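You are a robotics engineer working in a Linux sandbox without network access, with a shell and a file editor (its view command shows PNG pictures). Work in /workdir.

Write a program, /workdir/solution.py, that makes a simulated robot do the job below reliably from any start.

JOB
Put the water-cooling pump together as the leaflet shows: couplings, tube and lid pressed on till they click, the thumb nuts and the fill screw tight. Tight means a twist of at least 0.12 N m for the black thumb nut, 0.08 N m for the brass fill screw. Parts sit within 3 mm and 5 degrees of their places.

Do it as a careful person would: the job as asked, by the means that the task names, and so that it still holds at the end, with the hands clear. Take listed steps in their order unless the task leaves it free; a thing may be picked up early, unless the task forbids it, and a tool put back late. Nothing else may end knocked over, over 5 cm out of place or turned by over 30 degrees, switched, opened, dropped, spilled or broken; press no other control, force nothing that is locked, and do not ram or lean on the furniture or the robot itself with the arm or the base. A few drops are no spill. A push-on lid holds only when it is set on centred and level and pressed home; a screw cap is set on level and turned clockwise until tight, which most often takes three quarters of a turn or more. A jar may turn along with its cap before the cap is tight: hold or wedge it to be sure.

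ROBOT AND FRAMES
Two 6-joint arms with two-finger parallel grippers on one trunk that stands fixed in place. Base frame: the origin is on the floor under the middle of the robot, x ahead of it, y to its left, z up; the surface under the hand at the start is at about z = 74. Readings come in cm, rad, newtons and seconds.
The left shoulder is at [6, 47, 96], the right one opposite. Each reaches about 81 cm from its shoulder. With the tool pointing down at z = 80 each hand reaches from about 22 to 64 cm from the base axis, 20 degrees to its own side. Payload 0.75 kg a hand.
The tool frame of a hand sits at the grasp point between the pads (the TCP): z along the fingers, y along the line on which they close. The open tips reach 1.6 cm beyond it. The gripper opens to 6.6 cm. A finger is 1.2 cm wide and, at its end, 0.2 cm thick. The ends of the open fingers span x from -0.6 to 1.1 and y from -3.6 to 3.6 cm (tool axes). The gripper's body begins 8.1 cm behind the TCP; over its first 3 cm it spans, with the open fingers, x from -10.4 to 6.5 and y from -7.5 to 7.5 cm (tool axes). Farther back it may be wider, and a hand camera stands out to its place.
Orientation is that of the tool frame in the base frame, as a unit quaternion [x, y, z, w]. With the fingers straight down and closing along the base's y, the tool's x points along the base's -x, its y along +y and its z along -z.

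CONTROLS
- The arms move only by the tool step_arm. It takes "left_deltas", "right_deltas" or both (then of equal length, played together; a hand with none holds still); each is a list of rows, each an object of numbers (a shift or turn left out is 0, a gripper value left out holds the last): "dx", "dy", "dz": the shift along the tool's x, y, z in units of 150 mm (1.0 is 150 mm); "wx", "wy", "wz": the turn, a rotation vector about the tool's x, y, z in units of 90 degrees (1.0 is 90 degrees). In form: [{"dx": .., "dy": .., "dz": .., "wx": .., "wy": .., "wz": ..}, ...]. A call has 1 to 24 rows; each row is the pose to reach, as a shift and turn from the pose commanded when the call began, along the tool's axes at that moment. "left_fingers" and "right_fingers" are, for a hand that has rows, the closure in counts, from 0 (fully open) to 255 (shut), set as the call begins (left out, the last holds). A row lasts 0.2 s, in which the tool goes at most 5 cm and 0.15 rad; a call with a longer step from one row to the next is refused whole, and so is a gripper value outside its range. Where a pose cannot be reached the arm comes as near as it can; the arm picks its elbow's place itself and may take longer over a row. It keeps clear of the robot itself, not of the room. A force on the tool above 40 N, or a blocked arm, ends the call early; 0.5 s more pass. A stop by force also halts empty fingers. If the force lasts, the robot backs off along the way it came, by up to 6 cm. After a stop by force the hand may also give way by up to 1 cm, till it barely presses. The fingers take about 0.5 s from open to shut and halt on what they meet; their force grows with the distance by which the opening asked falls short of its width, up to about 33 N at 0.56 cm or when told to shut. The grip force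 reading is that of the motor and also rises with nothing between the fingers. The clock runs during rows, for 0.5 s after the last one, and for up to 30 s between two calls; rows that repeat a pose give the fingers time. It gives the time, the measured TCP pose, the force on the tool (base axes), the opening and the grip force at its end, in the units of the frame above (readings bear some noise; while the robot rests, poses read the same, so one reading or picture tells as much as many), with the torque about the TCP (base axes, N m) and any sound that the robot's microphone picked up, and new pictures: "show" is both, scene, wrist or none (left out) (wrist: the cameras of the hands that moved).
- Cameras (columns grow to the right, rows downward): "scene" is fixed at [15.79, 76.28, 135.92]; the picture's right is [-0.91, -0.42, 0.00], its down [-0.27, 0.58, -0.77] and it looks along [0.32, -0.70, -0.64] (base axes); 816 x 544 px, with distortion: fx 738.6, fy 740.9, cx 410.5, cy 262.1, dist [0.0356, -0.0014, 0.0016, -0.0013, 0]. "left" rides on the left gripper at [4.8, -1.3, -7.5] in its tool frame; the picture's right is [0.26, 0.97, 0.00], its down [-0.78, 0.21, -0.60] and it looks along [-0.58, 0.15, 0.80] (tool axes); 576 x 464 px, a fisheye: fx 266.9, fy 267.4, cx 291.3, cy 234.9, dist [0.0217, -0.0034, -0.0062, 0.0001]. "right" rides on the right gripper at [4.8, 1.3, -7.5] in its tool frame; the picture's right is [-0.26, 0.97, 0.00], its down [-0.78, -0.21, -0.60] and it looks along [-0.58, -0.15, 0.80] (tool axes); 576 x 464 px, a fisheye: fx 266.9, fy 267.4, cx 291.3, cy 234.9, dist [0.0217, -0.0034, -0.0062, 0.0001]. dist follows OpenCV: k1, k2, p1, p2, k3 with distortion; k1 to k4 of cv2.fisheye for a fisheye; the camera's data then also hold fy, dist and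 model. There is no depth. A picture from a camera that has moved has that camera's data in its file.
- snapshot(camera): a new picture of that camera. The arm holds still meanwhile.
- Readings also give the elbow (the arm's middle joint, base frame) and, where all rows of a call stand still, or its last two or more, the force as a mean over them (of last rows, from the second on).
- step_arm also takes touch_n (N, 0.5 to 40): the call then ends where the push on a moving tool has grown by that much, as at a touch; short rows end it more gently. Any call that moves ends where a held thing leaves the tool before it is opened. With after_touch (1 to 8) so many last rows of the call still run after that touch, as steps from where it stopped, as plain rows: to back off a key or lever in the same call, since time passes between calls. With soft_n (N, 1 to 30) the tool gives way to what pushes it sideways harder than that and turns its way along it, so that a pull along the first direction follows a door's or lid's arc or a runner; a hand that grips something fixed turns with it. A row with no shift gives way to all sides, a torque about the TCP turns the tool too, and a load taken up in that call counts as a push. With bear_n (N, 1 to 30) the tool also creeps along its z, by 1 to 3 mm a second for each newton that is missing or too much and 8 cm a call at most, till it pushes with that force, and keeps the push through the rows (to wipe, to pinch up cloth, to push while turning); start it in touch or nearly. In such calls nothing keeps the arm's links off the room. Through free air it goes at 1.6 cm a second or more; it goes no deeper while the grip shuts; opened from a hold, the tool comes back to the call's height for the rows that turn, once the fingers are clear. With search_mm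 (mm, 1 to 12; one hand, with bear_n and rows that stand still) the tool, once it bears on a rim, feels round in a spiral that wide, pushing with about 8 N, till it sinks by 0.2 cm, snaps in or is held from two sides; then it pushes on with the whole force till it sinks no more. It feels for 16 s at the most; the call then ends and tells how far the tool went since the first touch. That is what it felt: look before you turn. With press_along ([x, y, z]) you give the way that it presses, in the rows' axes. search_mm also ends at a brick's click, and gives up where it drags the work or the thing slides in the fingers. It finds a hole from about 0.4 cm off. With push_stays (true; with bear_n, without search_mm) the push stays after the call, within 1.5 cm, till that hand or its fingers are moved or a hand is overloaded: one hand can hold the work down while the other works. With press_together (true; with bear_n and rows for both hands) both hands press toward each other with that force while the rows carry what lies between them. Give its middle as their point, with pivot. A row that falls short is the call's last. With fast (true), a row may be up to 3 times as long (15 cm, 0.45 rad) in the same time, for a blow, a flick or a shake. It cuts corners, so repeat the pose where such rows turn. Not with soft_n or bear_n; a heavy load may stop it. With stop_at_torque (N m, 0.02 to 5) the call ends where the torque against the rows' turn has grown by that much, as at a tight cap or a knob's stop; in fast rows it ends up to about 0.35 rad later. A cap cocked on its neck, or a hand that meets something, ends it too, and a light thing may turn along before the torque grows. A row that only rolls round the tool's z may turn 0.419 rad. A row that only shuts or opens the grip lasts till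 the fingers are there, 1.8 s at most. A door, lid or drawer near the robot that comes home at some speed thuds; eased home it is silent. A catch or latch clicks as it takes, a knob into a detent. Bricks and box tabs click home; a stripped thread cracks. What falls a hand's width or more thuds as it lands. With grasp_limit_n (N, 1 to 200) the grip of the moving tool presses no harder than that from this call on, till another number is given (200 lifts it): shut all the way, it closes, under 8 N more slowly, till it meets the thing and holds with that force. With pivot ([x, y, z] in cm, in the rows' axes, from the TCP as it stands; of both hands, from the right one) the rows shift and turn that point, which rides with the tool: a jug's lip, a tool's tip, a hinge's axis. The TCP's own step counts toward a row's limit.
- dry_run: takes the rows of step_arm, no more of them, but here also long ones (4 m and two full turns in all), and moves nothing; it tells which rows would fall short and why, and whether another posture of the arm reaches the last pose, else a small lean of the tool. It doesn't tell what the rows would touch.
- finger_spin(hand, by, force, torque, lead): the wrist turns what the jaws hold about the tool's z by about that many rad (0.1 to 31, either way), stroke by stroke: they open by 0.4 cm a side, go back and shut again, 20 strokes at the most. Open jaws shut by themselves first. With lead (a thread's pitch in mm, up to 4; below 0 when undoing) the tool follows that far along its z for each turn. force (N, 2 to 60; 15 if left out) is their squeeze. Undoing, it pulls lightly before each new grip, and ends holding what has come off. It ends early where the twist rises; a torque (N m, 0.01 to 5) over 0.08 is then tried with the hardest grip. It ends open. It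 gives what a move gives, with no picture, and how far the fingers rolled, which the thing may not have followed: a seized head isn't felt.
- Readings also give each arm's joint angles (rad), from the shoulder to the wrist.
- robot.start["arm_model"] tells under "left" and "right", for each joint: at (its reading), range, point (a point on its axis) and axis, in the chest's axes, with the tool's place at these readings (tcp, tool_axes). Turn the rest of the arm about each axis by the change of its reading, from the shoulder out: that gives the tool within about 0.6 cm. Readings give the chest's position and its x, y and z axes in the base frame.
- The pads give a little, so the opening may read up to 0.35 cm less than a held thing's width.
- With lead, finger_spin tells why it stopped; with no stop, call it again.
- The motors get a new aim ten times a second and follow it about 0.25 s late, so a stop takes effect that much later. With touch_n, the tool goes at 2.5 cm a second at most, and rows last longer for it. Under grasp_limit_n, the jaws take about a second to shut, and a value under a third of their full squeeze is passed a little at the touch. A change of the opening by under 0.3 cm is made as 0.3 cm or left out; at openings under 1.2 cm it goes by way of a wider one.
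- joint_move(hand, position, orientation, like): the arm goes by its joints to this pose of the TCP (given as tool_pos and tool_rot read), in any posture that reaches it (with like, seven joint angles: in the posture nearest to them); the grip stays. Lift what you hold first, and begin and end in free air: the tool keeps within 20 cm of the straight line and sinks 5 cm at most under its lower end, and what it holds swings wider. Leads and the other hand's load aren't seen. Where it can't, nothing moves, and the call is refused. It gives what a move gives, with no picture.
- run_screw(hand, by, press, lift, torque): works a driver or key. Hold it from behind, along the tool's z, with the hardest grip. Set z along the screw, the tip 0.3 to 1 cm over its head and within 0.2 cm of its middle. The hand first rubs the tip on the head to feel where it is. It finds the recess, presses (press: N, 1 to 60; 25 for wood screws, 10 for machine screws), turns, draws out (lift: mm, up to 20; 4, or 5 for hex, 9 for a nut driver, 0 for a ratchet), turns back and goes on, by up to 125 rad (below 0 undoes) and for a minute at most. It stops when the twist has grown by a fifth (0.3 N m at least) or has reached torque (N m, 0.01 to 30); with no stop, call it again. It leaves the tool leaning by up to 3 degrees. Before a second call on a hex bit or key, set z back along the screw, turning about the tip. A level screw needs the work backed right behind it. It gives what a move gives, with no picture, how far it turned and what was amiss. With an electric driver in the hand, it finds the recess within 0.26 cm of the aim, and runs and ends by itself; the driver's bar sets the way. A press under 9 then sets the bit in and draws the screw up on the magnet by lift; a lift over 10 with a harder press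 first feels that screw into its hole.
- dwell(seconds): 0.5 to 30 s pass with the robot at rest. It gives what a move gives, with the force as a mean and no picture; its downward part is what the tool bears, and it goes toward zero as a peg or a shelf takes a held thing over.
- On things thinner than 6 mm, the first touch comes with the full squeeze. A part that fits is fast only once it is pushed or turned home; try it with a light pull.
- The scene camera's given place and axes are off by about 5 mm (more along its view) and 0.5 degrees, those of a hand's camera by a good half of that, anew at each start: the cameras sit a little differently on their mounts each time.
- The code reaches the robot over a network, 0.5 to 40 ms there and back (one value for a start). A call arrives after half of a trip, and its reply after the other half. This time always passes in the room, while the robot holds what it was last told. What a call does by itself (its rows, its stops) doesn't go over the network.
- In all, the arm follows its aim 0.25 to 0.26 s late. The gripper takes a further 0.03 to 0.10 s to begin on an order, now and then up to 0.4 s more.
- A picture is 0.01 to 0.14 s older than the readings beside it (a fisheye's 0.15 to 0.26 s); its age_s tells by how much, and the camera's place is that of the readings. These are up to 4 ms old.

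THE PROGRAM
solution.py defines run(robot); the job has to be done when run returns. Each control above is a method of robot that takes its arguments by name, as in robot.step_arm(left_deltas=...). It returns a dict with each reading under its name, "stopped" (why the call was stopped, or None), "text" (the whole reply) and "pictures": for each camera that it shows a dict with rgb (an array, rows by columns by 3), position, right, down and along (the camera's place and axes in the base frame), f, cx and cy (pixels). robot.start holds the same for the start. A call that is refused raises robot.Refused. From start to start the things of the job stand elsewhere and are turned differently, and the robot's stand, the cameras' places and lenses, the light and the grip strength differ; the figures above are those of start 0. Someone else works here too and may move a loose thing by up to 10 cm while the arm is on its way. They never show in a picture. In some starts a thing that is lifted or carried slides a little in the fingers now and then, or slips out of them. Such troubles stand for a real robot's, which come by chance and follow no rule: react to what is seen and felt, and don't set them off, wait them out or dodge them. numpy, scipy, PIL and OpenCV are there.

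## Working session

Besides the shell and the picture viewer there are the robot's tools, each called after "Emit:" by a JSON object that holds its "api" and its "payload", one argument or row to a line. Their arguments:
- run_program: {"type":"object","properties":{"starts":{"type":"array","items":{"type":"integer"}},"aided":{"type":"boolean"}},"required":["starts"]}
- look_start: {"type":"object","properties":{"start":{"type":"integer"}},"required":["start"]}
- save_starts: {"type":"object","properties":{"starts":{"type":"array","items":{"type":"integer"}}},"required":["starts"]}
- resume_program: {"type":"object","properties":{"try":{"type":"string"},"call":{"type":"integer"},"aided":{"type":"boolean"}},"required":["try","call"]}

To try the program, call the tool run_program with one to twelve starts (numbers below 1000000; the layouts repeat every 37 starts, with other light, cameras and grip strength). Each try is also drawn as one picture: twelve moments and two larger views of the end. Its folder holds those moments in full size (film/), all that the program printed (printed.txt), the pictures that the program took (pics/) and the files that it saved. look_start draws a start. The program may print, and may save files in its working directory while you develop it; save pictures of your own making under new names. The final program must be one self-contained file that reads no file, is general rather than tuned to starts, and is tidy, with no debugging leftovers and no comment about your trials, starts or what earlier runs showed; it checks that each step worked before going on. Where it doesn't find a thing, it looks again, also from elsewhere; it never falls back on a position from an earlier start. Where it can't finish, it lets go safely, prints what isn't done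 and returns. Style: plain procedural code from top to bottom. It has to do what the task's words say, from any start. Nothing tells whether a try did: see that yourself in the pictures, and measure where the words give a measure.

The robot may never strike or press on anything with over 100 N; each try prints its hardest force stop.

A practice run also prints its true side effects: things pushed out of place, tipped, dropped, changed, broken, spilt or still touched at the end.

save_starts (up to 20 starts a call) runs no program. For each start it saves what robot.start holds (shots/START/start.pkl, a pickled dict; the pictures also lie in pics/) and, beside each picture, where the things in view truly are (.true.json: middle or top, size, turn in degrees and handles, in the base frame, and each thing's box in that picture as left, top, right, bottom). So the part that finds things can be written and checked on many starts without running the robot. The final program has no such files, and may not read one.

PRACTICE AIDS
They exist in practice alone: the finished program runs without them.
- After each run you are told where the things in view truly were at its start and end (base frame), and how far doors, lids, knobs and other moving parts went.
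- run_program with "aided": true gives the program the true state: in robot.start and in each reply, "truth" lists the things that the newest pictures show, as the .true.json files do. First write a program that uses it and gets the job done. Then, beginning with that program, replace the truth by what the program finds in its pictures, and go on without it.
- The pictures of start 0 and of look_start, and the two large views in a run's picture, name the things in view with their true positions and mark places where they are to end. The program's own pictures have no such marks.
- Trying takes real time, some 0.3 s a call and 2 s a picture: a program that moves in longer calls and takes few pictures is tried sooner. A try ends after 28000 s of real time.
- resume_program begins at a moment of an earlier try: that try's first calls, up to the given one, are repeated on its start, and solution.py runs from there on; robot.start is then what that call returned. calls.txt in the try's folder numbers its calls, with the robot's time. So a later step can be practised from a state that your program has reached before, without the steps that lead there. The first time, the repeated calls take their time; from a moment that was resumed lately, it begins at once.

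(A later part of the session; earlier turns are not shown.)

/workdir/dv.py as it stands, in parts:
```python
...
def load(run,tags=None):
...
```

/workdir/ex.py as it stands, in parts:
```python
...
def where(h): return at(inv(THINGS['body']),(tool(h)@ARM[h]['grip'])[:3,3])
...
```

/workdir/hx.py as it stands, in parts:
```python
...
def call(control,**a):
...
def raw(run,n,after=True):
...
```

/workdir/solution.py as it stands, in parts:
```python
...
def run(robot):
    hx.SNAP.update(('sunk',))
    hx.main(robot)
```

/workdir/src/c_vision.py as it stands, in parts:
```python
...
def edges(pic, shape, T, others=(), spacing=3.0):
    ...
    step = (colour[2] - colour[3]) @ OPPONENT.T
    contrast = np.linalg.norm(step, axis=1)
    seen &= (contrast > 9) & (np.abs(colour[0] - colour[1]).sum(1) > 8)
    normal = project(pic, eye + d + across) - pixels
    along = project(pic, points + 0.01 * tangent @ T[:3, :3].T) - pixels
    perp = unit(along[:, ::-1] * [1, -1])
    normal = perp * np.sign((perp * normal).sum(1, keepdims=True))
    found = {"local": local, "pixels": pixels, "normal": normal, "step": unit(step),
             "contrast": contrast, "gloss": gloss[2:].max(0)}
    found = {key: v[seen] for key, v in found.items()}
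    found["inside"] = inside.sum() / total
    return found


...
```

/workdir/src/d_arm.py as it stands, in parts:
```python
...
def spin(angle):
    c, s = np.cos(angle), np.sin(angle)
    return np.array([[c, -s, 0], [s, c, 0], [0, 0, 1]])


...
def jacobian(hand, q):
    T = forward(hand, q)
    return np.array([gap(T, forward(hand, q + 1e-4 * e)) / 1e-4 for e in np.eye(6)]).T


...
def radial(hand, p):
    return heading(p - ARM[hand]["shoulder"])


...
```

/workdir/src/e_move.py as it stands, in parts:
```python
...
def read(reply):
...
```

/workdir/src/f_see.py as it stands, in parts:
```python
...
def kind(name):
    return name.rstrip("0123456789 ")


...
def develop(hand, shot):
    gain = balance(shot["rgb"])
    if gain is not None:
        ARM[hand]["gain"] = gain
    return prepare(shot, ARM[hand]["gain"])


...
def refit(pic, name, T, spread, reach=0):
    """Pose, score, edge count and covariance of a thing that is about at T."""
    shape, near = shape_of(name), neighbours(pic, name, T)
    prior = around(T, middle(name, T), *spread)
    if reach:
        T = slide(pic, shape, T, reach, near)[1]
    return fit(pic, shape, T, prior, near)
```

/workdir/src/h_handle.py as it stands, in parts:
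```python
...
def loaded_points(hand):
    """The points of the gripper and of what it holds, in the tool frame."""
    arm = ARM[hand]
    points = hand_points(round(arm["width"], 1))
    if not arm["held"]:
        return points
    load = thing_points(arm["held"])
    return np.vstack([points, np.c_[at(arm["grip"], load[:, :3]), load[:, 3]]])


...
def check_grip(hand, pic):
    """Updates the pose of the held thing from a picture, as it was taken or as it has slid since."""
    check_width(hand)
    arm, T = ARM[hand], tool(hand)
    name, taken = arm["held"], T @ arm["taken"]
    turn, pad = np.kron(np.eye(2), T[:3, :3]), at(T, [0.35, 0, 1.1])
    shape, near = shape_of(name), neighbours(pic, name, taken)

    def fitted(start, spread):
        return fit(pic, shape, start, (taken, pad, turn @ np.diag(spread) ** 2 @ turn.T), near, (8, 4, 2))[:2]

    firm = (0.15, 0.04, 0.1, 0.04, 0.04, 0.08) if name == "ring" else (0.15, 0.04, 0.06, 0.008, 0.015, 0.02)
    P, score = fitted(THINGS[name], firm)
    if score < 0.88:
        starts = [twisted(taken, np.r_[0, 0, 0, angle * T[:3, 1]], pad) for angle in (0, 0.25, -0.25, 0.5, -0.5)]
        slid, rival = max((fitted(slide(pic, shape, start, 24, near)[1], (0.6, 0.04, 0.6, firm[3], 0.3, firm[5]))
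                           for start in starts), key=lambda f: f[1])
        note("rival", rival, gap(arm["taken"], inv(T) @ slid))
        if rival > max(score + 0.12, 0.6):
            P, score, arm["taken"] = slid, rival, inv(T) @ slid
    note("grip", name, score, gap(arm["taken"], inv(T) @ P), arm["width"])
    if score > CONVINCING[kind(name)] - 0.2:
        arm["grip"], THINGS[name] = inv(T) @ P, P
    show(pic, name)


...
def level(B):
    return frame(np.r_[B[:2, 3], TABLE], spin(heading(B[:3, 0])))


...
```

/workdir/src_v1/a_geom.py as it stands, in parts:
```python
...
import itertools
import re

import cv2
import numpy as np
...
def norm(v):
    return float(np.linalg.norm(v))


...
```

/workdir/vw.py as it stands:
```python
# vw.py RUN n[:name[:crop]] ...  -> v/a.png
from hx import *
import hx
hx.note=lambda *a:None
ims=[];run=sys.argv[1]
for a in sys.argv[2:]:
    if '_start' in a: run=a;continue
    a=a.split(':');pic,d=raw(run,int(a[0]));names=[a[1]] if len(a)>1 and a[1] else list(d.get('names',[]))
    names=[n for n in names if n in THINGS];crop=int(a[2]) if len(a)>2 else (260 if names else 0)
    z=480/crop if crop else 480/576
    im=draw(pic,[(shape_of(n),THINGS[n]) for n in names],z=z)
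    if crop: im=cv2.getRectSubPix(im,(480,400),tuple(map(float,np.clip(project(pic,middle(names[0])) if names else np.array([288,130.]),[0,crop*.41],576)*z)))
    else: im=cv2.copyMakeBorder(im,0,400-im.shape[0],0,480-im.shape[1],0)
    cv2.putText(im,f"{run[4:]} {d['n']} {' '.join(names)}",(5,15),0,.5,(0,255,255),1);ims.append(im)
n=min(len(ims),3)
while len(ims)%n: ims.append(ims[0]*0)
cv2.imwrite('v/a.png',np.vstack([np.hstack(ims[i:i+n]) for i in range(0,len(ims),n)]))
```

```bash
cd /workdir && grep -v -e "seen " -e rival runs/039_start7/log.txt | cut -c1-185 | head -130
```

```text
 127 resumed /workdir/runs/038_start7/ck/127_231.3_3.661.pkl
 127 ===== top t 231.3 cpu 0.27
 128 bring top left [45.71 29.52 76.1 ]
 133 check top 0.85 314 [ 0.01  0.02  0.08  0.   -0.    0.  ]
 137 took top 5.56 5.6
 139 grip top 0.85 [-0.01  0.02 -0.05 -0.01  0.    0.  ] 5.56
 145 grip top 0.83 [-0.01  0.03 -0.05 -0.01  0.    0.  ] 5.56
 145 pump 0.88 289 [ 0.07 -0.02 -0.09  0.    0.   -0.01]
 147 grip top 0.84 [-0.01  0.03 -0.06 -0.01  0.    0.  ] 5.56
 147 pump 0.9 450 [-0.1   0.07  0.11 -0.    0.    0.01]
 152 grip top 0.84 [-0.01  0.02 -0.06 -0.01  0.    0.  ] 5.56
 152 lined top [-0.02 -0.15  3.14] TRUE [ 0.   -0.2   2.95] tilt 0 yaw -1 ERR [ 0.02  0.05 -0.19] left
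 154 grip top 0.81 [-0.01  0.02 -0.06 -0.01  0.    0.  ] 5.56
 154 lined top [0.05 0.05 3.12] TRUE [ 0.   -0.1   2.95] tilt 1 yaw -1 ERR [-0.05  0.15 -0.17] left
 156 sunk top [-0.07 -0.07  2.8 ] TRUE [-0.1  -0.1   2.65] tilt 0 yaw 0 ERR [-0.03  0.03 -0.15] left
 161 grip top 0.84 [-0.01  0.02 -0.06 -0.01 -0.    0.  ] 5.56
 161 lined top [-0.04  0.    3.19] TRUE [ 0.   -0.1   2.95] tilt 1 yaw -1 ERR [ 0.04  0.1  -0.24] left
 163 sunk top [-0.12 -0.09  2.81] TRUE [-0.1  -0.1   2.75] tilt 0 yaw 0 ERR [ 0.02  0.01 -0.06] left
 168 grip top 0.84 [-0.01  0.02 -0.06 -0.01 -0.    0.  ] 5.56
 168 lined top [-0.11 -0.08  2.99] TRUE [-0.1  -0.2   2.85] tilt 0 yaw 0 ERR [ 0.01  0.12 -0.14] left
 171 grip top 0.84 [-0.01  0.02 -0.06 -0.01 -0.    0.  ] 5.56
 171 lined top [-0.13 -0.04  3.18] TRUE [-0.1  -0.1   3.05] tilt 1 yaw -1 ERR [ 0.04  0.07 -0.13] left
 173 sunk top [-0.09 -0.02  2.82] TRUE [-0.1  -0.1   2.75] tilt 0 yaw -1 ERR [-0.01  0.09 -0.07] left
 178 grip top 0.8 [-0.01  0.02 -0.06 -0.01 -0.    0.  ] 5.56
 178 lined top [0.19 0.04 3.05] TRUE [ 0.2  -0.1   2.85] tilt 1 yaw 0 ERR [ 0.01  0.14 -0.21] left
 182 grip top 0.81 [-0.01  0.02 -0.06 -0.01 -0.    0.  ] 5.56
 182 lined top [0.2  0.04 3.09] TRUE [ 0.2  -0.1   2.95] tilt 1 yaw 0 ERR [-0.    0.14 -0.15] left
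 184 grip top 0.83 [-0.01  0.02 -0.07 -0.01 -0.    0.  ] 5.56
 184 lined top [ 0.12 -0.06  3.11] TRUE [ 0.1  -0.2   2.95] tilt 0 yaw 0 ERR [-0.01  0.13 -0.16] left
 186 sunk top [-0.01 -0.21  2.92] TRUE [ 0.01 -0.3   2.75] tilt 0 yaw -1 ERR [ 0.02  0.08 -0.18] left
 191 grip top 0.8 [-0.03  0.02 -0.07 -0.01 -0.01  0.  ] 5.56
 191 lined top [0.06 0.17 3.09] TRUE [-0.    0.1   2.85] tilt 1 yaw -1 ERR [-0.06  0.07 -0.24] left
 195 grip top 0.81 [-0.03  0.02 -0.07 -0.01 -0.01  0.  ] 5.56
 195 lined top [-0.04  0.09  3.12] TRUE [0.   0.   2.95] tilt 0 yaw 0 ERR [ 0.05  0.09 -0.17] left
 197 sunk top [-0.01  0.11  2.18] TRUE [0.   0.   2.05] tilt 0 yaw 0 ERR [ 0.01  0.11 -0.13] left
 199 sunk top [0.01 0.04 0.05] TRUE [ 0.    0.   -0.05] tilt 0 yaw 0 ERR [-0.01  0.03 -0.1 ] left
 206 pump 0.83 152 [0.   0.02 0.03 0.   0.   0.  ]
 206 left top [0.02 0.03 0.  ] 0.76 0.77 [-0.01 -0.    1.  ] TRUE [ 0.    0.   -0.05] tilt 0 yaw 0 ERR [-0.02  0.03 -0.05] left
 206 ===== nut 1 t 331.8 cpu 5.14
 207 relay nut 1 right [ 27.88 -21.76  76.05] 0 0 [29. -2. 74.]
 212 check nut 1 0.83 59 [ 0.02  0.09  0.05 -0.    0.    0.01]
 216 took nut 1 1.48 1.55
 218 grip nut 1 0.74 [-0.   -0.01 -0.04  0.    0.01 -0.  ] 1.48
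 222 grip nut 1 0.74 [ 0.   -0.   -0.06  0.    0.01 -0.  ] 1.48
 224 down nut 1 [ 0.17  0.3   0.25  0.01 -0.01  0.  ]
 231 check nut 1 0.84 61 [ 0.13  0.04  0.1  -0.    0.   -0.04]
 232 bring nut 1 left [29.39 -1.84 75.95]
 237 check nut 1 0.88 59 [ 0.27 -0.41 -0.01  0.   -0.   -0.05]
 242 took nut 1 1.46 1.55
 244 grip nut 1 0.86 [0. 0. 0. 0. 0. 0.] 1.46
 249 grip nut 1 0.73 [ 0.    0.01  0.    0.   -0.   -0.  ] 1.46
 249 pump 0.76 314 [-0.06 -0.03  0.   -0.   -0.    0.  ]
 253 grip nut 1 0.67 [ 0.01  0.   -0.01  0.   -0.   -0.  ] 1.46
 253 pump 0.8 267 [-0.04  0.06 -0.02  0.   -0.   -0.  ]
 253 lined nut 1 [-0.12  0.08  1.03] TRUE [-0.13  0.    1.06] tilt 5 yaw -38 ERR [-0.06  0.06  0.04] left
 255 grip nut 1 0.68 [ 0.01  0.   -0.01  0.   -0.   -0.  ] 1.46
 255 pump 0.81 261 [ 0.01 -0.06  0.03 -0.   -0.    0.  ]
 255 lined nut 1 [ 0.08 -0.02  0.97] TRUE [ 0.07 -0.19  0.96] tilt 4 yaw -38 ERR [-0.11  0.14 -0.  ] left
 259 grip nut 1 0.72 [ 0.01  0.   -0.01  0.    0.   -0.  ] 1.46
 259 pump 0.8 266 [-0.05  0.02 -0.   -0.    0.    0.  ]
 259 lined nut 1 [ 0.06 -0.12  1.11] TRUE [ 0.07 -0.19  1.06] tilt 4 yaw -38 ERR [-0.03  0.07 -0.05] left
 263 grip nut 1 0.66 [ 0.    0.01  0.    0.   -0.   -0.  ] 1.46
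 263 pump 0.82 259 [ 0.07 -0.03  0.01  0.   -0.   -0.  ]
 263 lined nut 1 [0.02 0.18 0.95] TRUE [-0.03  0.01  0.96] tilt 4 yaw -39 ERR [-0.14  0.12  0.02] left
 268 grip nut 1 0.76 [ 0.    0.01  0.    0.    0.   -0.  ] 1.46
 270 down nut 1 [-0.1  -0.14  0.01 -0.   -0.    0.  ]
 277 check nut 1 0.84 60 [-0.03 -0.03  0.02  0.    0.    0.  ]
 277 PRINT nut 1: the nut 1 sits askew in the fingers
 279 ===== nut 1 t 448.6 cpu 7.61
 280 bring nut 1 left [45.02 27.77 75.87]
 283 check nut 1 0.82 60 [ 0.02 -0.04  0.01  0.   -0.    0.  ]
 288 took nut 1 1.43 1.55
 290 grip nut 1 0.77 [ 0.05  0.03 -0.04 -0.    0.   -0.  ] 1.43
 295 grip nut 1 0.66 [ 0.04  0.03 -0.03  0.    0.   -0.  ] 1.43
 295 pump 0.8 288 [ 0.03  0.02  0.   -0.   -0.    0.  ]
 299 grip nut 1 0.67 [ 0.05  0.02 -0.05  0.    0.01 -0.  ] 1.43
 299 pump 0.83 245 [-0.01 -0.01  0.01  0.    0.    0.  ]
 299 lined nut 1 [0.17 0.15 0.9 ] TRUE [0.17 0.11 0.86] tilt 1 yaw -38 ERR [-0.03  0.03 -0.04] left
 303 grip nut 1 0.73 [ 0.06  0.02 -0.05  0.    0.01 -0.  ] 1.43
 303 pump 0.81 251 [-0.02  0.   -0.01 -0.    0.   -0.  ]
 303 lined nut 1 [ 0.15 -0.08  1.06] TRUE [ 0.17 -0.19  0.96] tilt 1 yaw -39 ERR [-0.04  0.11 -0.1 ] left
 305 grip nut 1 0.73 [ 0.05  0.02 -0.04 -0.    0.01 -0.  ] 1.43
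 305 pump 0.81 249 [ 0.03 -0.   -0.    0.   -0.    0.  ]
 305 lined nut 1 [-0.01 -0.02  1.04] TRUE [-0.03 -0.09  0.96] tilt 1 yaw -39 ERR [-0.06  0.05 -0.08] left
 307 sunk nut 1 [-0.06 -0.06  0.48] TRUE [ 0.07 -0.09  0.46] tilt 0 yaw -40 ERR [ 0.09  0.09 -0.02] left
 309 pulled nut 1 [-0.02  0.09  0.47] [-0.13 -0.02  0.07] [ 0.3  0.2 -6.3] 
 316 stroke nut 1 [ 0. -0. -0.] 1.81 5.63 False 1.46 
 322 stroke nut 1 [ 0. -0. -0.] 2.7 5.61 False 1.46 
 326 pump 0.8 223 [ 0.36  0.15 -0.05  0.    0.    0.11]
 329 stroke nut 1 [ 0.06 -0.28  0.05] 3.6 5.63 False 1.48 
 335 stroke nut 1 [ 0.06 -0.28  0.05] 4.08 3.0 False 1.51 
 341 stroke nut 1 [ 0.06 -0.28  0.05] 4.55 3.0 False 1.48 
 345 pump 0.77 231 [-0.46 -0.01  0.03  0.   -0.   -0.05]
 348 stroke nut 1 [-0.04 -0.45  0.02] 5.03 3.0 False 1.43 
 356 stroke nut 1 [-0.04 -0.45  0.02] 5.5 2.99 False 1.48 
 363 stroke nut 1 [-0.04 -0.45  0.02] 5.98 2.99 False 1.48 
 367 pump 0.76 228 [ 0.29  0.36 -0.04 -0.    0.    0.08]
 371 stroke nut 1 [-0.26 -0.6   0.06] 6.14 0.99 True 1.48 
 378 stroke nut 1 [-0.26 -0.6   0.06] 6.41 1.69 True 1.46 
 386 stroke nut 1 [-0.26 -0.6   0.06] 6.56 0.99 True 1.48 
 393 pump 0.83 362 [-0.6  -0.24  0.05 -0.   -0.   -0.09]
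 393 left nut 1 [0.01 0.04 0.04] 0.82 0.82 [-0.01 -0.01  1.  ] TRUE [-0.03 -0.01 -0.04] tilt 0 yaw -50 ERR [-0.01  0.06 -0.08] left
 393 ===== nut 2 t 672.4 cpu 9.69
 394 bring nut 2 left [25.02  5.69 75.85]
 397 check nut 2 0.77 60 [ 0.12 -0.18  0.   -0.    0.   -0.  ]
 402 took nut 2 1.46 1.55
 404 grip nut 2 0.74 [ 0.01  0.03 -0.01  0.   -0.   -0.  ] 1.46
 409 grip nut 2 0.7 [-0.    0.03  0.   -0.   -0.   -0.  ] 1.46
 409 pump 0.95 371 [-0.01  0.03  0.    0.    0.    0.  ]
 413 grip nut 2 0.77 [0. 0. 0. 0. 0. 0.] 1.46
 413 pump 0.93 377 [-0.05  0.03  0.01 -0.   -0.    0.  ]
 413 lined nut 2 [-0.   -0.02  1.11] TRUE [0.13 0.01 0.86] tilt 1 yaw 76 ERR [ 0.13  0.01 -0.25] left
 418 grip nut 2 0.91 [0. 0. 0. 0. 0. 0.] 1.46
 420 down nut 2 [ 0.12 -0.16 -0.04 -0.01 -0.   -0.  ]
 427 check nut 2 0.83 60 [-0.03 -0.    0.01  0.    0.   -0.  ]
 427 PRINT nut 2: the nut 2 sits askew in the fingers
 429 ===== nut 2 t 724.5 cpu 10.81
 430 bring nut 2 left [25.29  7.79 75.86]
 433 check nut 2 0.8 60 [-0.   -0.04 -0.01 -0.   -0.    0.04]
 439 took nut 2 1.51 1.55
 441 grip nut 2 0.79 [ 0.01  0.02 -0.03 -0.   -0.01 -0.  ] 1.51
 446 grip nut 2 0.78 [0. 0. 0. 0. 0. 0.] 1.51
 446 pump 0.93 370 [ 0.08 -0.09 -0.02 -0.    0.   -0.  ]
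 451 grip nut 2 0.81 [ 0.    0.   -0.02  0.   -0.   -0.  ] 1.51
 451 pump 0.89 379 [-0.18  0.11  0.03 -0.   -0.   -0.  ]
 451 lined nut 2 [-0.04 -0.11  0.93] TRUE [-0.17 -0.08  0.96] tilt 6 yaw 59 ERR [-0.12 -0.07  0.04] left
 455 grip nut 2 0.78 [-0.    0.    0.01  0.   -0.   -0.  ] 1.51
 455 pump 0.93 387 [ 0.1  -0.07 -0.02  0.    0.    0.  ]
 455 lined nut 2 [0.09 0.16 1.04] TRUE [-0.07  0.01  1.16] tilt 6 yaw 59 ERR [-0.19  0.1   0.14] left
 459 grip nut 2 0.73 [-0.    0.   -0.01  0.   -0.   -0.  ] 1.51
```

```bash
cd /workdir && grep -A1 "rival" runs/039_start7/log.txt | grep -B1 "grip nut" | grep -v "^--" | cut -c1-100 | head -30; python3 vw.py 039_start7 "244::130" "253::130" "290::130" "413::130" "446::130" "237::130"; grep PRINT runs/039_start7/log.txt
```

```text
 218 rival 0.76 [-0.03 -0.02  0.09 -0.    0.07 -0.  ]
 218 grip nut 1 0.74 [-0.   -0.01 -0.04  0.    0.01 -0.  ] 1.48
 222 rival 0.83 [-1.01 -0.05  0.51 -0.   -0.49 -0.  ]
 222 grip nut 1 0.74 [ 0.   -0.   -0.06  0.    0.01 -0.  ] 1.48
 244 rival 0.86 [-0.09  0.05  0.19  0.    0.07 -0.  ]
 244 grip nut 1 0.86 [0. 0. 0. 0. 0. 0.] 1.46
 249 rival 0.74 [-0.    0.01  0.01  0.    0.   -0.  ]
 249 grip nut 1 0.73 [ 0.    0.01  0.    0.   -0.   -0.  ] 1.46
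 253 rival 0.69 [ 0.03 -0.02 -0.1   0.   -0.04  0.  ]
 253 grip nut 1 0.67 [ 0.01  0.   -0.01  0.   -0.   -0.  ] 1.46
 255 rival 0.71 [ 0.02 -0.   -0.02 -0.   -0.    0.  ]
 255 grip nut 1 0.68 [ 0.01  0.   -0.01  0.   -0.   -0.  ] 1.46
 259 rival 0.73 [ 0.01  0.   -0.02  0.   -0.01 -0.  ]
 259 grip nut 1 0.72 [ 0.01  0.   -0.01  0.    0.   -0.  ] 1.46
 263 rival 0.69 [ 0.01  0.01 -0.01  0.    0.    0.  ]
 263 grip nut 1 0.66 [ 0.    0.01  0.    0.   -0.   -0.  ] 1.46
 268 rival 0.79 [ 0.05 -0.04 -0.2  -0.   -0.1   0.  ]
 268 grip nut 1 0.76 [ 0.    0.01  0.    0.    0.   -0.  ] 1.46
 290 rival 0.83 [ 0.08  0.01 -0.14 -0.   -0.04 -0.  ]
 290 grip nut 1 0.77 [ 0.05  0.03 -0.04 -0.    0.   -0.  ] 1.43
 295 rival 0.66 [ 0.07  0.01 -0.13  0.   -0.03 -0.  ]
 295 grip nut 1 0.66 [ 0.04  0.03 -0.03  0.    0.   -0.  ] 1.43
 299 rival 0.71 [ 0.04  0.04  0.06  0.    0.08 -0.  ]
 299 grip nut 1 0.67 [ 0.05  0.02 -0.05  0.    0.01 -0.  ] 1.43
 303 rival 0.74 [ 0.09  0.01 -0.15  0.   -0.02 -0.  ]
 303 grip nut 1 0.73 [ 0.06  0.02 -0.05  0.    0.01 -0.  ] 1.43
 305 rival 0.73 [ 0.08  0.01 -0.11 -0.   -0.01 -0.  ]
 305 grip nut 1 0.73 [ 0.05  0.02 -0.04 -0.    0.01 -0.  ] 1.43
 404 rival 0.78 [-0.02  0.06  0.13  0.    0.07 -0.  ]
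 404 grip nut 2 0.74 [ 0.01  0.03 -0.01  0.   -0.   -0.  ] 1.46
 277 PRINT nut 1: the nut 1 sits askew in the fingers
 427 PRINT nut 2: the nut 2 sits askew in the fingers
 473 PRINT nut 2: the nut 2 sits askew in the fingers
 521 PRINT nut 2: the nut 2 sits askew in the fingers
 560 PRINT nut 2: the nut 2 sits askew in the fingers
 600 PRINT nut 2: the nut 2 sits askew in the fingers
 648 PRINT nut 2: the nut 2 sits askew in the fingers
 697 PRINT nut 2: the nut 2 sits askew in the fingers
 747 PRINT nut 2: the nut 2 sits askew in the fingers
 751 PRINT Not done: nut 2, nut 3, nut 4, coupling 1, coupling 2, strainer, tube, lid, screw
```

View /workdir/v/a.png

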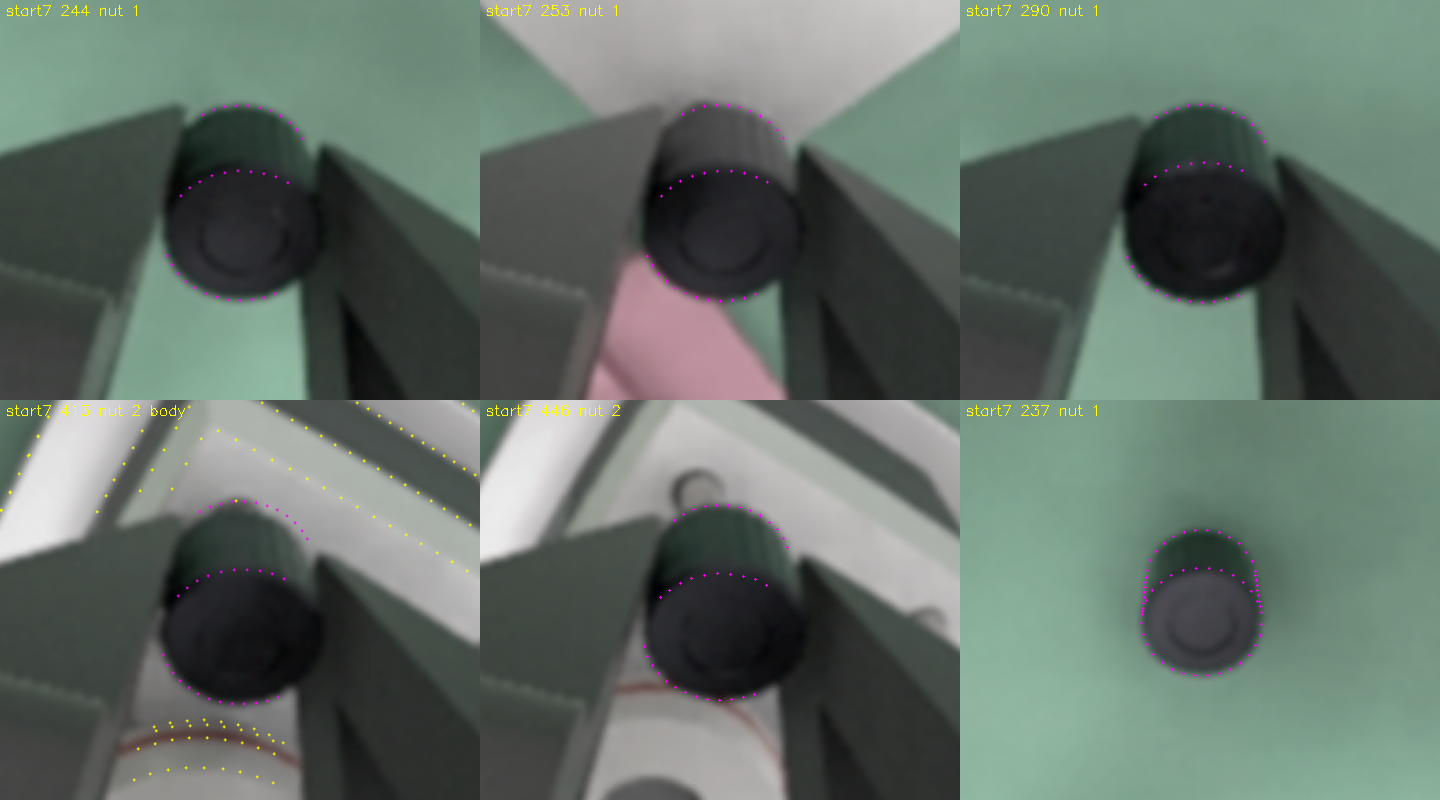

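```bash
cd /workdir && cat > t2.py <<'EOF'
from hx import *
P=__builtins__.print
A=[];Bv=[]
for run in sys.argv[1:]:
    run=run.split('/')[-1]
    raw(run,100);L,M=pickle.load(open(f'runs/{run}/logs.pkl','rb'))
    side={h:np.zeros(6) for h in HANDS};last={};S={}
    for n,h,q,f,w,held in M:
        if h in last:
            d=q-last[h];side[h]=np.where(np.abs(d)>.0008,np.sign(d),side[h])
        last[h]=q;S[n]=(h,side[h].copy())
    groups={};g=0;prev=None
    for d in L:
        if not d['held'] or d['held'] not in SEATS or d['held']=='top' or 'body' not in d['things'] or d['n']-1 not in S: prev=None;continue
        seat=at(d['things']['body'],SEATS[d['held']]);off=d['things'][d['held']][:3,3]-seat
        if norm(off[:2])>.5 or off[2]>2.4: prev=None;continue
        if prev is None: g+=1
        prev=d;groups.setdefault(g,[]).append(d)
    for ds in groups.values():
        if len(ds)<2: continue
        ys=[];js=[]
        for d in ds:
            pic,_=raw(run,d['n']);B=level(ds[0]['things']['body']);T,s,k,_=refit(pic,'body',B,(.4,.06,.003,.03),0)
            p=at(T,SEATS[d['held']]);h=d['hand'];J=jacobian(h,d['q']+ARM[h]['zero']);J=J[:3]+np.cross(J[3:].T,p-d['tool'][:3,3]).T
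            R=spin(radial(h,p)).T;ys.append(R@p);js.append(R@J*S[d['n']-1][1])
        ys=np.array(ys);js=np.array(js);A.append(js-js.mean(0));Bv.append(ys-ys.mean(0))
A=np.vstack(A);Bv=np.vstack(Bv);P(len(Bv),'rms radial,tang,z',Bv.std(0)*10)
b=np.linalg.lstsq(A[:,:2].reshape(-1,6),Bv[:,:2].ravel(),rcond=None)[0];P('mrad',b*1000,'resid',(Bv-A@b).std(0)*10)
EOF
python3 t2.py runs/038* runs/039*
```

```text
58 rms radial,tang,z [0.63 0.14 0.15]
mrad [ 0.1  -0.36  0.62 -0.08  0.49 -2.42] resid [0.6  0.14 0.31]
```

```bash
cd /workdir && python3 - <<'EOF'
p='/workdir/src/a_geom.py';s=open(p).read()
s=s.replace("import re\n","import re\nimport time\n");open(p,'w').write(s)
p='/workdir/src/f_see.py';s=open(p).read()
s=s.replace('''    arm = ARM[hand]
    pic = develop(hand, call("snapshot"''','''    arm = ARM[hand]
    time.sleep(0.5)  # a picture is older than the readings beside it, so the arm has to be at rest
    pic = develop(hand, call("snapshot"''');open(p,'w').write(s)
p='/workdir/src/c_vision.py';s=open(p).read()
s=s.replace('''"contrast": contrast, "gloss": gloss[2:].max(0)}''','''"contrast": contrast, "gloss": np.maximum(gloss[2:].max(0), colour[2:].max((0, 2)) < 60)}''');open(p,'w').write(s)
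p='/workdir/src/h_handle.py';s=open(p).read()
s=s.replace("if score < 0.88:","if score < 0.78:").replace("rival > max(score + 0.12, 0.6)","rival > max(score + 0.2, 0.6)");open(p,'w').write(s)
EOF
cat > t3.py <<'EOF'
from hx import *
import hx
P=__builtins__.print;hx.note=lambda *a:P(*[round(x,2) if isinstance(x,float) else x for x in a])
run=sys.argv[1];raw(run,100)
for d in LAST['looks']:
    if d['held'] and kind(d['held'])==sys.argv[2] and int(sys.argv[3])<d['n']<int(sys.argv[4]):
        pic,_=raw(run,d['n'],False);ARM[d['hand']]['girth']=d['w'];P(d['n'],end=' ');check_grip(d['hand'],pic)
EOF
python3 t3.py 039_start7 nut 200 245;python3 t3.py 039_start7 nut 285 414; sed -i "s/hx.SNAP.update(('sunk',))/hx.SNAP.update(('sunk','stroke'))/" solution.py
```

```text
218 grip nut 1 0.96 [-0.01 -0.01 -0.03  0.    0.02 -0.  ] 1.48
222 grip nut 1 0.99 [ 0.01 -0.   -0.07  0.   -0.   -0.  ] 1.48
244 grip nut 1 0.89 [-0.04  0.02  0.01 -0.   -0.01 -0.  ] 1.46
290 grip nut 1 0.79 [ 0.05  0.03 -0.04 -0.    0.   -0.  ] 1.43
295 grip nut 1 0.91 [ 0.04  0.02 -0.03  0.   -0.   -0.  ] 1.43
299 grip nut 1 0.91 [ 0.05  0.02 -0.05 -0.    0.   -0.  ] 1.43
303 grip nut 1 0.97 [ 0.06  0.02 -0.06 -0.    0.   -0.  ] 1.43
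305 grip nut 1 0.98 [ 0.05  0.02 -0.05 -0.    0.   -0.  ] 1.43
404 grip nut 2 0.85 [ 0.01  0.03 -0.02  0.   -0.01 -0.  ] 1.46
409 grip nut 2 0.85 [-0.    0.03  0.   -0.    0.01 -0.  ] 1.46
413 grip nut 2 0.85 [ 0.    0.03  0.01  0.    0.01 -0.  ] 1.46
```

Emit:
{"api": "resume_program", "payload": {
  "try": "038_start7",
  "call": 127,
  "aided": true
}}

```text
start 7: the program ran to its end; ended at 2282 s after 1149 calls; force stops 0; side effects: none; picture: runs/040_start7/film.png
truly, at the start (base frame, cm): pump body middle [38.3, 10.3, 77.4], turned 89.0 degrees; orange impeller middle [49.9, 17.0, 75.1], turned -111.0 degrees; red seal ring middle [30.0, 24.7, 75.5], turned -101.0 degrees; white pump top middle [46.2, 29.2, 75.6], turned -127.0 degrees; blue strainer middle [37.2, -2.6, 76.8], turned -43.0 degrees; black thumb nut middle [44.6, -4.9, 74.7], turned -29.0 degrees; black thumb nut middle [24.0, -20.9, 74.7], turned -111.0 degrees; black thumb nut middle [28.2, -22.2, 74.7], turned -148.0 degrees; black thumb nut middle [25.1, 5.6, 74.7], turned 46.0 degrees; chrome hose coupling middle [46.4, -10.1, 74.9], turned -79.0 degrees; chrome hose coupling middle [49.8, 9.0, 74.9], turned 176.0 degrees; clear reservoir tube middle [25.2, -12.3, 76.3], turned 167.0 degrees; black reservoir lid middle [28.3, -28.5, 75.0], turned -119.0 degrees; brass fill screw middle [44.5, -17.4, 75.0], turned -13.0 degrees; fitting holder middle [36.6, -18.0, 74.7], turned -90.0 degrees; seal holder middle [30.0, 24.7, 74.9], turned -101.0 degrees
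truly, at the end (base frame, cm): pump body middle [34.5, 10.0, 77.4], turned 71.0 degrees; white pump top middle [34.6, 10.0, 79.6], turned 71.0 degrees; blue strainer middle [34.0, 8.3, 83.0], turned 80.0 degrees; black thumb nut middle [38.3, 15.2, 80.9], turned -157.0 degrees; black thumb nut middle [30.8, 4.8, 80.9], turned 131.0 degrees; black thumb nut middle [34.7, 16.4, 80.9], turned 16.0 degrees; black thumb nut middle [34.4, 3.6, 80.9], turned -142.0 degrees; chrome hose coupling middle [37.0, 12.4, 81.1], turned 150.0 degrees; chrome hose coupling middle [34.1, 13.4, 81.2], turned 39.0 degrees; clear reservoir tube middle [34.0, 8.3, 84.7], turned -63.0 degrees; black reservoir lid middle [34.0, 8.3, 89.5], turned -58.0 degrees; brass fill screw middle [34.0, 8.3, 90.8], turned 149.0 degrees; key switch middle [34.7, -46.9, 75.5], turned -90.0 degrees; key switch middle [34.7, -50.5, 75.5], turned -90.0 degrees; key switch middle [38.5, -46.9, 75.5], turned -90.0 degrees; key switch middle [34.7, -54.1, 75.5], turned -90.0 degrees
13 mounted; 2 mishaps
```

```bash
cd /workdir; python3 t2.py runs/040*; grep -e PRINT -e "lined" -e sunk -e stroke -e pulled -e pressed -e " left [a-z]" -e "  >" -e ===== runs/040_start7/log.txt | sed -e 's/ ERR.*\(left\|right\)$//' -e 's/  */ /g' | cut -c1-140 | awk '/stroke/{ $4="";$5="";$6="";} {print}' | head -150
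```

```text
26 rms radial,tang,z [0.24 0.1  0.07]
mrad [ 0.06  0.57  0.05 -0.23  0.75  8.35] resid [0.21 0.09 0.21]
 127 ===== top t 231.3 cpu 0.22
 153 lined top [-0.1 -0.04 3.15] TRUE [-0.1 -0.1 3.05] tilt 0 yaw 0
 157 lined top [-0.01 0.02 3.14] TRUE [0. 0. 3.05] tilt 0 yaw 0
 159 sunk top [0.04 0.04 1.91] TRUE [0.1 0. 1.85] tilt 0 yaw 0
 161 sunk top [ 0.01 -0.06 0.02] TRUE [ 0. -0.1 -0.05] tilt 0 yaw 0
 168 left top [-0.05 -0.05 -0.04] 0.74 0.77 [-0. -0. 1.] TRUE [ 0. -0.1 -0.05] tilt 0 yaw 0
 168 ===== nut 1 t 294.1 cpu 1.25
 215 lined nut 1 [-0.16 0.02 1. ] TRUE [-0.13 -0.1 0.86] tilt 1 yaw -36
 218 lined nut 1 [0.01 0.02 1. ] TRUE [-0.03 -0.09 0.86] tilt 1 yaw -36
 220 sunk nut 1 [-0.05 -0.01 0.5 ] TRUE [0.07 0.01 0.46] tilt 0 yaw -45
 222 pulled nut 1 [-0.02 0.06 0.46] [-0.09 -0.01 0.03] [ 5.5 -6.2 -6.8] 
231 stroke nut    -0. -0.] 1.81 5.62 False 1.48 TRUE [ 0. -0. 0.26] tilt 0 yaw 26
238 stroke nut    -0. -0.] 2.71 5.63 False 1.48 TRUE [0. 0. 0.26] tilt 0 yaw 66
246 stroke nut    -0. ] 3.6 5.63 False 1.51 TRUE [-0.07 -0.01 0.16] tilt 0 yaw -256
253 stroke nut    -0. ] 4.08 2.99 False 1.46 TRUE [-0.06 0.09 0.16] tilt 0 yaw -71
260 stroke nut    -0. ] 4.56 3.0 False 1.51 TRUE [ 0.03 -0.01 0.06] tilt 0 yaw -243
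268 stroke nut    -0. ] 5.03 2.99 False 1.48 TRUE [-0.03 -0.01 0.06] tilt 0 yaw -54
275 stroke nut    -0. ] 5.51 2.99 False 1.4 TRUE [-0.03 -0.01 -0.04] tilt 0 yaw -222
282 stroke nut    -0. ] 5.98 2.99 False 1.46 TRUE [-0.03 -0.11 -0.04] tilt 0 yaw -34
292 stroke nut    0.02] 6.18 1.22 True 1.48 TRUE [-0.03 -0.11 -0.04] tilt 0 yaw -56
299 stroke nut    0.02] 6.22 0.24 True 1.46 TRUE [-0.03 -0.01 -0.04] tilt 0 yaw -56
 306 left nut 1 [0. 0.04 0.05] 0.99 0.99 [-0.01 0. 1. ] TRUE [-0.03 -0.01 -0.04] tilt 0 yaw -56
 306 ===== nut 2 t 557.3 cpu 3.56
 325 lined nut 2 [-0.08 -0.03 1.07] TRUE [-0.07 -0.09 1.06] tilt 1 yaw 77
 329 lined nut 2 [-0.08 0.19 0.95] TRUE [-0.17 0.12 0.96] tilt 1 yaw 77
 331 lined nut 2 [0.04 0.01 1.02] TRUE [ 0.03 -0.09 0.96] tilt 2 yaw 77
 333 sunk nut 2 [-0.04 0.02 0.55] TRUE [0.03 0.01 0.36] tilt 6 yaw -272
 335 pulled nut 2 [-0.04 -0. 0.52] [-0.04 -0. 0.01] [ 0.3 -1.8 -2.2] 
344 stroke nut    -0.] 1.79 5.63 False 1.4 TRUE [0.1 0. 0.36] tilt 0 yaw -194
353 stroke nut    -0.] 2.69 5.63 False 1.4 TRUE [-0.03 0.01 0.36] tilt 0 yaw -151
361 stroke nut    -0.18 -0.03] 3.58 5.63 False 1.46 TRUE [0. 0. 0.26] tilt 0 yaw -110
370 stroke nut    -0.18 -0.03] 4.06 3.0 False 1.48 TRUE [-0.04 0.08 0.26] tilt 0 yaw 82
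377 stroke nut    -0.18 -0.03] 4.54 3.0 False 1.43 TRUE [ 0.06 -0.01 0.16] tilt 0 yaw -85
386 stroke nut    -0.78 -0.04] 5.01 2.99 False 1.48 TRUE [ 0.05 -0.04 0.16] tilt 0 yaw -255
393 stroke nut    -0.78 -0.04] 5.49 2.99 False 1.48 TRUE [0.01 0.07 0.06] tilt 0 yaw -67
400 stroke nut    -0.78 -0.04] 5.97 3.0 False 1.48 TRUE [0.01 0.07 0.16] tilt 0 yaw -234
409 stroke nut    -1.46 -0.04] 6.44 3.0 False 1.46 TRUE [-0.01 -0.06 -0.04] tilt 0 yaw -43
418 stroke nut    -1.46 -0.04] 6.92 2.98 True 1.4 TRUE [0. 0.03 0.06] tilt 0 yaw -214
425 stroke nut    -1.46 -0.04] 7.03 0.7 True 1.46 TRUE [-0.01 -0.06 -0.04] tilt 0 yaw -214
 433 left nut 2 [-0.02 0.02 0.15] 1.0 1.0 [ 0. -0.02 1. ] TRUE [-0.01 -0.06 -0.04] tilt 0 yaw -214
 433 ===== nut 3 t 801.5 cpu 5.44
 483 lined nut 3 [-0.13 0.06 1.03] TRUE [-0.22 0. 0.96] tilt 1 yaw 22
 485 lined nut 3 [-0.01 -0.03 1.04] TRUE [-0.11 -0.09 0.96] tilt 1 yaw 22
 487 sunk nut 3 [-0.13 -0.2 0.72] TRUE [-0.19 -0.3 0.66] tilt 2 yaw 21
 489 pulled nut 3 [0.06 0.14 0.55] [-0.16 0.09 -0. ] [ 2.5 -2.3 -3.1] 
497 stroke nut    -0. 0.] 1.8 5.63 False 1.38 TRUE [-0.03 0.03 0.36] tilt 0 yaw 92
504 stroke nut    -0. 0.] 2.7 5.63 False 1.38 TRUE [-0.03 0.03 0.26] tilt 0 yaw -224
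512 stroke nut    0. ] 3.59 5.62 False 1.4 TRUE [ 0.04 -0.07 0.16] tilt 0 yaw -180
519 stroke nut    0. ] 4.07 3.0 False 1.38 TRUE [ 0.04 -0.07 0.16] tilt 0 yaw 15
526 stroke nut    0. ] 4.55 3.0 False 1.46 TRUE [ 0.04 -0.07 0.16] tilt 0 yaw -157
534 stroke nut    -0. ] 5.03 3.0 False 1.48 TRUE [-0.07 0.02 0.06] tilt 0 yaw 31
541 stroke nut    -0. ] 5.5 3.0 False 1.51 TRUE [0.03 0.03 0.06] tilt 0 yaw -141
548 stroke nut    -0. ] 5.98 3.0 False 1.48 TRUE [0.03 0.03 0.06] tilt 0 yaw 51
556 stroke nut    -0.01] 6.46 3.0 False 1.46 TRUE [-0. -0.08 -0.04] tilt 0 yaw -122
563 stroke nut    -0.01] 6.93 2.99 False 1.51 TRUE [-0.01 0.02 -0.04] tilt 0 yaw -227
570 stroke nut    -0.01] 7.0 0.41 True 1.48 TRUE [-0.01 0.02 -0.04] tilt 0 yaw -228
578 stroke nut    -0.01] 7.04 0.26 True 1.46 TRUE [-0.01 0.02 -0.04] tilt 0 yaw -228
 585 left nut 3 [0.04 0.03 0. ] 1.0 1.0 [-0.01 -0. 1. ] TRUE [-0.01 0.02 -0.04] tilt 0 yaw -228
 585 ===== nut 4 t 1100.6 cpu 8.17
 636 lined nut 4 [-0.11 0.01 0.94] TRUE [-0.19 -0.04 0.86] tilt 0 yaw -21
 640 lined nut 4 [ 0.04 -0.01 1.15] TRUE [ 0.02 -0.12 1.06] tilt 0 yaw -21
 642 sunk nut 4 [-0.1 0.01 0.63] TRUE [ 0.11 -0.01 0.46] tilt 5 yaw -9
 644 pulled nut 4 [-0.05 0.07 0.54] [-0.1 0.06 0.02] [ 1.2 -1.7 -3.7] 
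652 stroke nut    0.] 1.8 5.64 False 1.46 TRUE [-0.03 -0.03 0.36] tilt 0 yaw 70
660 stroke nut    0.] 2.69 5.63 False 1.4 TRUE [-0.03 -0.03 0.26] tilt 0 yaw -240
669 stroke nut    0.03] 3.59 5.62 False 1.46 TRUE [0.01 0.07 0.26] tilt 0 yaw -199
677 stroke nut    0.03] 4.06 2.99 False 1.38 TRUE [0.01 0.07 0.16] tilt 0 yaw 0
684 stroke nut    0.03] 4.54 2.99 False 1.46 TRUE [ 0.03 -0.03 0.16] tilt 0 yaw -172
692 stroke nut    0.04] 5.02 3.0 False 1.48 TRUE [0.02 0.07 0.06] tilt 0 yaw 17
699 stroke nut    0.04] 5.49 3.0 False 1.48 TRUE [ 0.03 -0.03 0.06] tilt 0 yaw -158
706 stroke nut    0.04] 5.97 2.99 False 1.51 TRUE [-0.03 0.07 0.06] tilt 0 yaw 27
715 stroke nut    0.06] 6.45 2.99 False 1.48 TRUE [-0.07 -0.04 -0.04] tilt 0 yaw -139
722 stroke nut    0.06] 6.92 2.96 True 1.46 TRUE [ 0.08 -0.02 -0.04] tilt 0 yaw 59
729 stroke nut    0.06] 7.02 0.62 True 1.46 TRUE [-0.02 -0.03 -0.04] tilt 0 yaw 59
 736 left nut 4 [-0.03 0.05 0.13] 0.97 0.97 [-0. -0.02 1. ] TRUE [-0.02 -0.03 -0.04] tilt 0 yaw 59
 736 ===== coupling 1 t 1394.8 cpu 10.67
 777 PRINT coupling 1: the coupling 1 has slid in the fingers
 779 ===== coupling 1 t 1468.8 cpu 11.92
 805 PRINT coupling 1: the coupling 1 has slid in the fingers
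 807 ===== coupling 1 t 1523.6 cpu 23.34
 864 lined coupling 1 [-0.06 0.06 1.04] TRUE [0.08 0.06 1.08] tilt 1 yaw -31
 866 lined coupling 1 [0.04 0. 1.08] TRUE [ 0.09 -0.04 1.08] tilt 1 yaw -31
 868 sunk coupling 1 [-0.01 -0.05 0.54] TRUE [-0. -0.06 0.58] tilt 1 yaw -31
 872 > ['heard: snap']
 872 pressed 15 [ 2.2 -2.3 14.1] True
 880 left coupling 1 [-0.12 -0.04 -0.45] 0.68 0.77 [0.01 0.05 1. ] TRUE [ 0.09 -0.04 -0.02] tilt 4 yaw -32
 880 ===== coupling 2 t 1635.2 cpu 36.44
 930 lined coupling 2 [0.04 0.15 1.19] TRUE [0.1 0.02 1.18] tilt 1 yaw 78
 934 lined coupling 2 [-0.02 0.03 1.14] TRUE [ 0.01 -0. 1.08] tilt 0 yaw 79
 936 sunk coupling 2 [ 0.01 -0.02 0.59] TRUE [ 0.02 -0.1 0.58] tilt 1 yaw 79
 939 > ['heard: snap']
 939 pressed 12 [-5.3 3.7 15.7] True
 947 left coupling 2 [-0.13 0.16 -0.22] 0.77 0.81 [0.04 0.01 1. ] TRUE [ 0.02 -0.1 -0.02] tilt 1 yaw 79
 947 ===== strainer t 1747.6 cpu 38.44
 969 lined strainer [0.08 0.1 1.33] TRUE [-0.02 -0.02 1.2 ] tilt 0 yaw 9
 973 lined strainer [0.16 0. 1.43] TRUE [ 0.09 -0.1 1.3 ] tilt 0 yaw 9
 976 lined strainer [0.04 0.02 1.45] TRUE [-0.02 -0.02 1.3 ] tilt 0 yaw 9
 978 sunk strainer [ 0.01 -0.07 0.1 ] TRUE [-0.01 -0.12 0. ] tilt 0 yaw 9
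 985 left strainer [-0.16 -0.07 0.02] 0.9 0.89 [-0. 0.04 1. ] TRUE [-0.01 -0.12 0. ] tilt 0 yaw 9
 985 ===== tube t 1800.4 cpu 39.62
1056 lined tube [0. 0.1 6.42] TRUE [-0.02 -0.02 6.37] tilt 1 yaw -134
1060 lined tube [-0.04 -0.04 1.22] TRUE [-0.01 -0.12 1.27] tilt 1 yaw -134
1062 sunk tube [0.1 0.05 0.04] TRUE [-0.02 -0.02 0.07] tilt 0 yaw -134
1067 > ['heard: snap']
1067 pressed 18 [-0.1 1. 19.2] True
1075 left tube [-0.11 -0.08 -0.23] 0.52 0.48 [-0.01 0.01 1. ] TRUE [-0.01 -0.12 -0.03] tilt 0 yaw -134
1075 ===== lid t 1946.7 cpu 42.64
1120 lined lid [-0.1 -0.04 1.17] TRUE [-0.11 -0.13 1. ] tilt 0 yaw -129
1124 lined lid [-0.08 0.06 1.22] TRUE [-0.12 -0.03 1.1 ] tilt 0 yaw -129
1127 lined lid [-0. -0.01 1.15] TRUE [-0.01 -0.12 1. ] tilt 0 yaw -129
1129 sunk lid [0.07 0.01 0.37] TRUE [ 0.09 -0.1 0.2 ] tilt 0 yaw -129
1134 > ['heard: snap']
1134 pressed 18 [ 0.1 0.5 22.6] True
1141 left lid [ 0.06 -0.01 0.08] 0.92 0.92 [-0.01 -0.01 1. ] TRUE [-0.01 -0.12 0. ] tilt 0 yaw -129
1141 ===== screw t 2046.9 cpu 44.43
1191 lined screw [-0.05 -0.15 1.11] TRUE [-0.01 -0.12 1.04] tilt 1 yaw 24
1195 lined screw [ 0.06 -0.09 1.16] TRUE [ 0.09 -0.1 1.04] tilt 2 yaw 24
1199 lined screw [0.1 0.15 1. ] TRUE [0.15 0.12 0.94] tilt 1 yaw 24
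1203 lined screw [-0.01 0.04 1.1 ] TRUE [0.07 0. 1.04] tilt 1 yaw 24
1205 sunk screw [-0.08 -0.06 0.8 ] TRUE [-0.01 -0.12 0.74] tilt 0 yaw 23
1207 pulled screw [-0.23 0.53 0.7 ] [-0.21 0.06 -0.01] [ 0.6 -0.7 -5.1] 
1217 stroke screw    1.8 5.63 False 2.03 TRUE [-0.02 -0.11 0.54] tilt 0 yaw 89
1224 stroke screw    2.7 5.62 False 2.05 TRUE [-0.02 -0.08 0.34] tilt 0 yaw -235
1232 stroke screw    -0.02] 3.59 5.62 False 2.03 TRUE [0.05 0.01 0.24] tilt 0 yaw -195
1239 stroke screw    -0.02] 4.07 2.99 False 2.0 TRUE [ 0.08 -0.12 0.24] tilt 0 yaw -6
1248 stroke screw    -0.02] 4.54 3.0 False 2.03 TRUE [ 0.15 -0.03 0.14] tilt 1 yaw -180
1258 stroke screw    -0.01] 4.83 1.81 True 2.05 TRUE [ 0.03 -0.08 0.04] tilt 0 yaw 80
1266 stroke screw    -0.01] 4.84 0.08 True 2.03 TRUE [ 0.03 -0.08 0.04] tilt 0 yaw 78
1273 left screw [-0.01 -0.08 0.34] 0.81 0.88 [-0. -0.04 1. ] TRUE [ 0.03 -0.08 0.04] tilt 0 yaw 78
1276 PRINT The pump is assembled.
```

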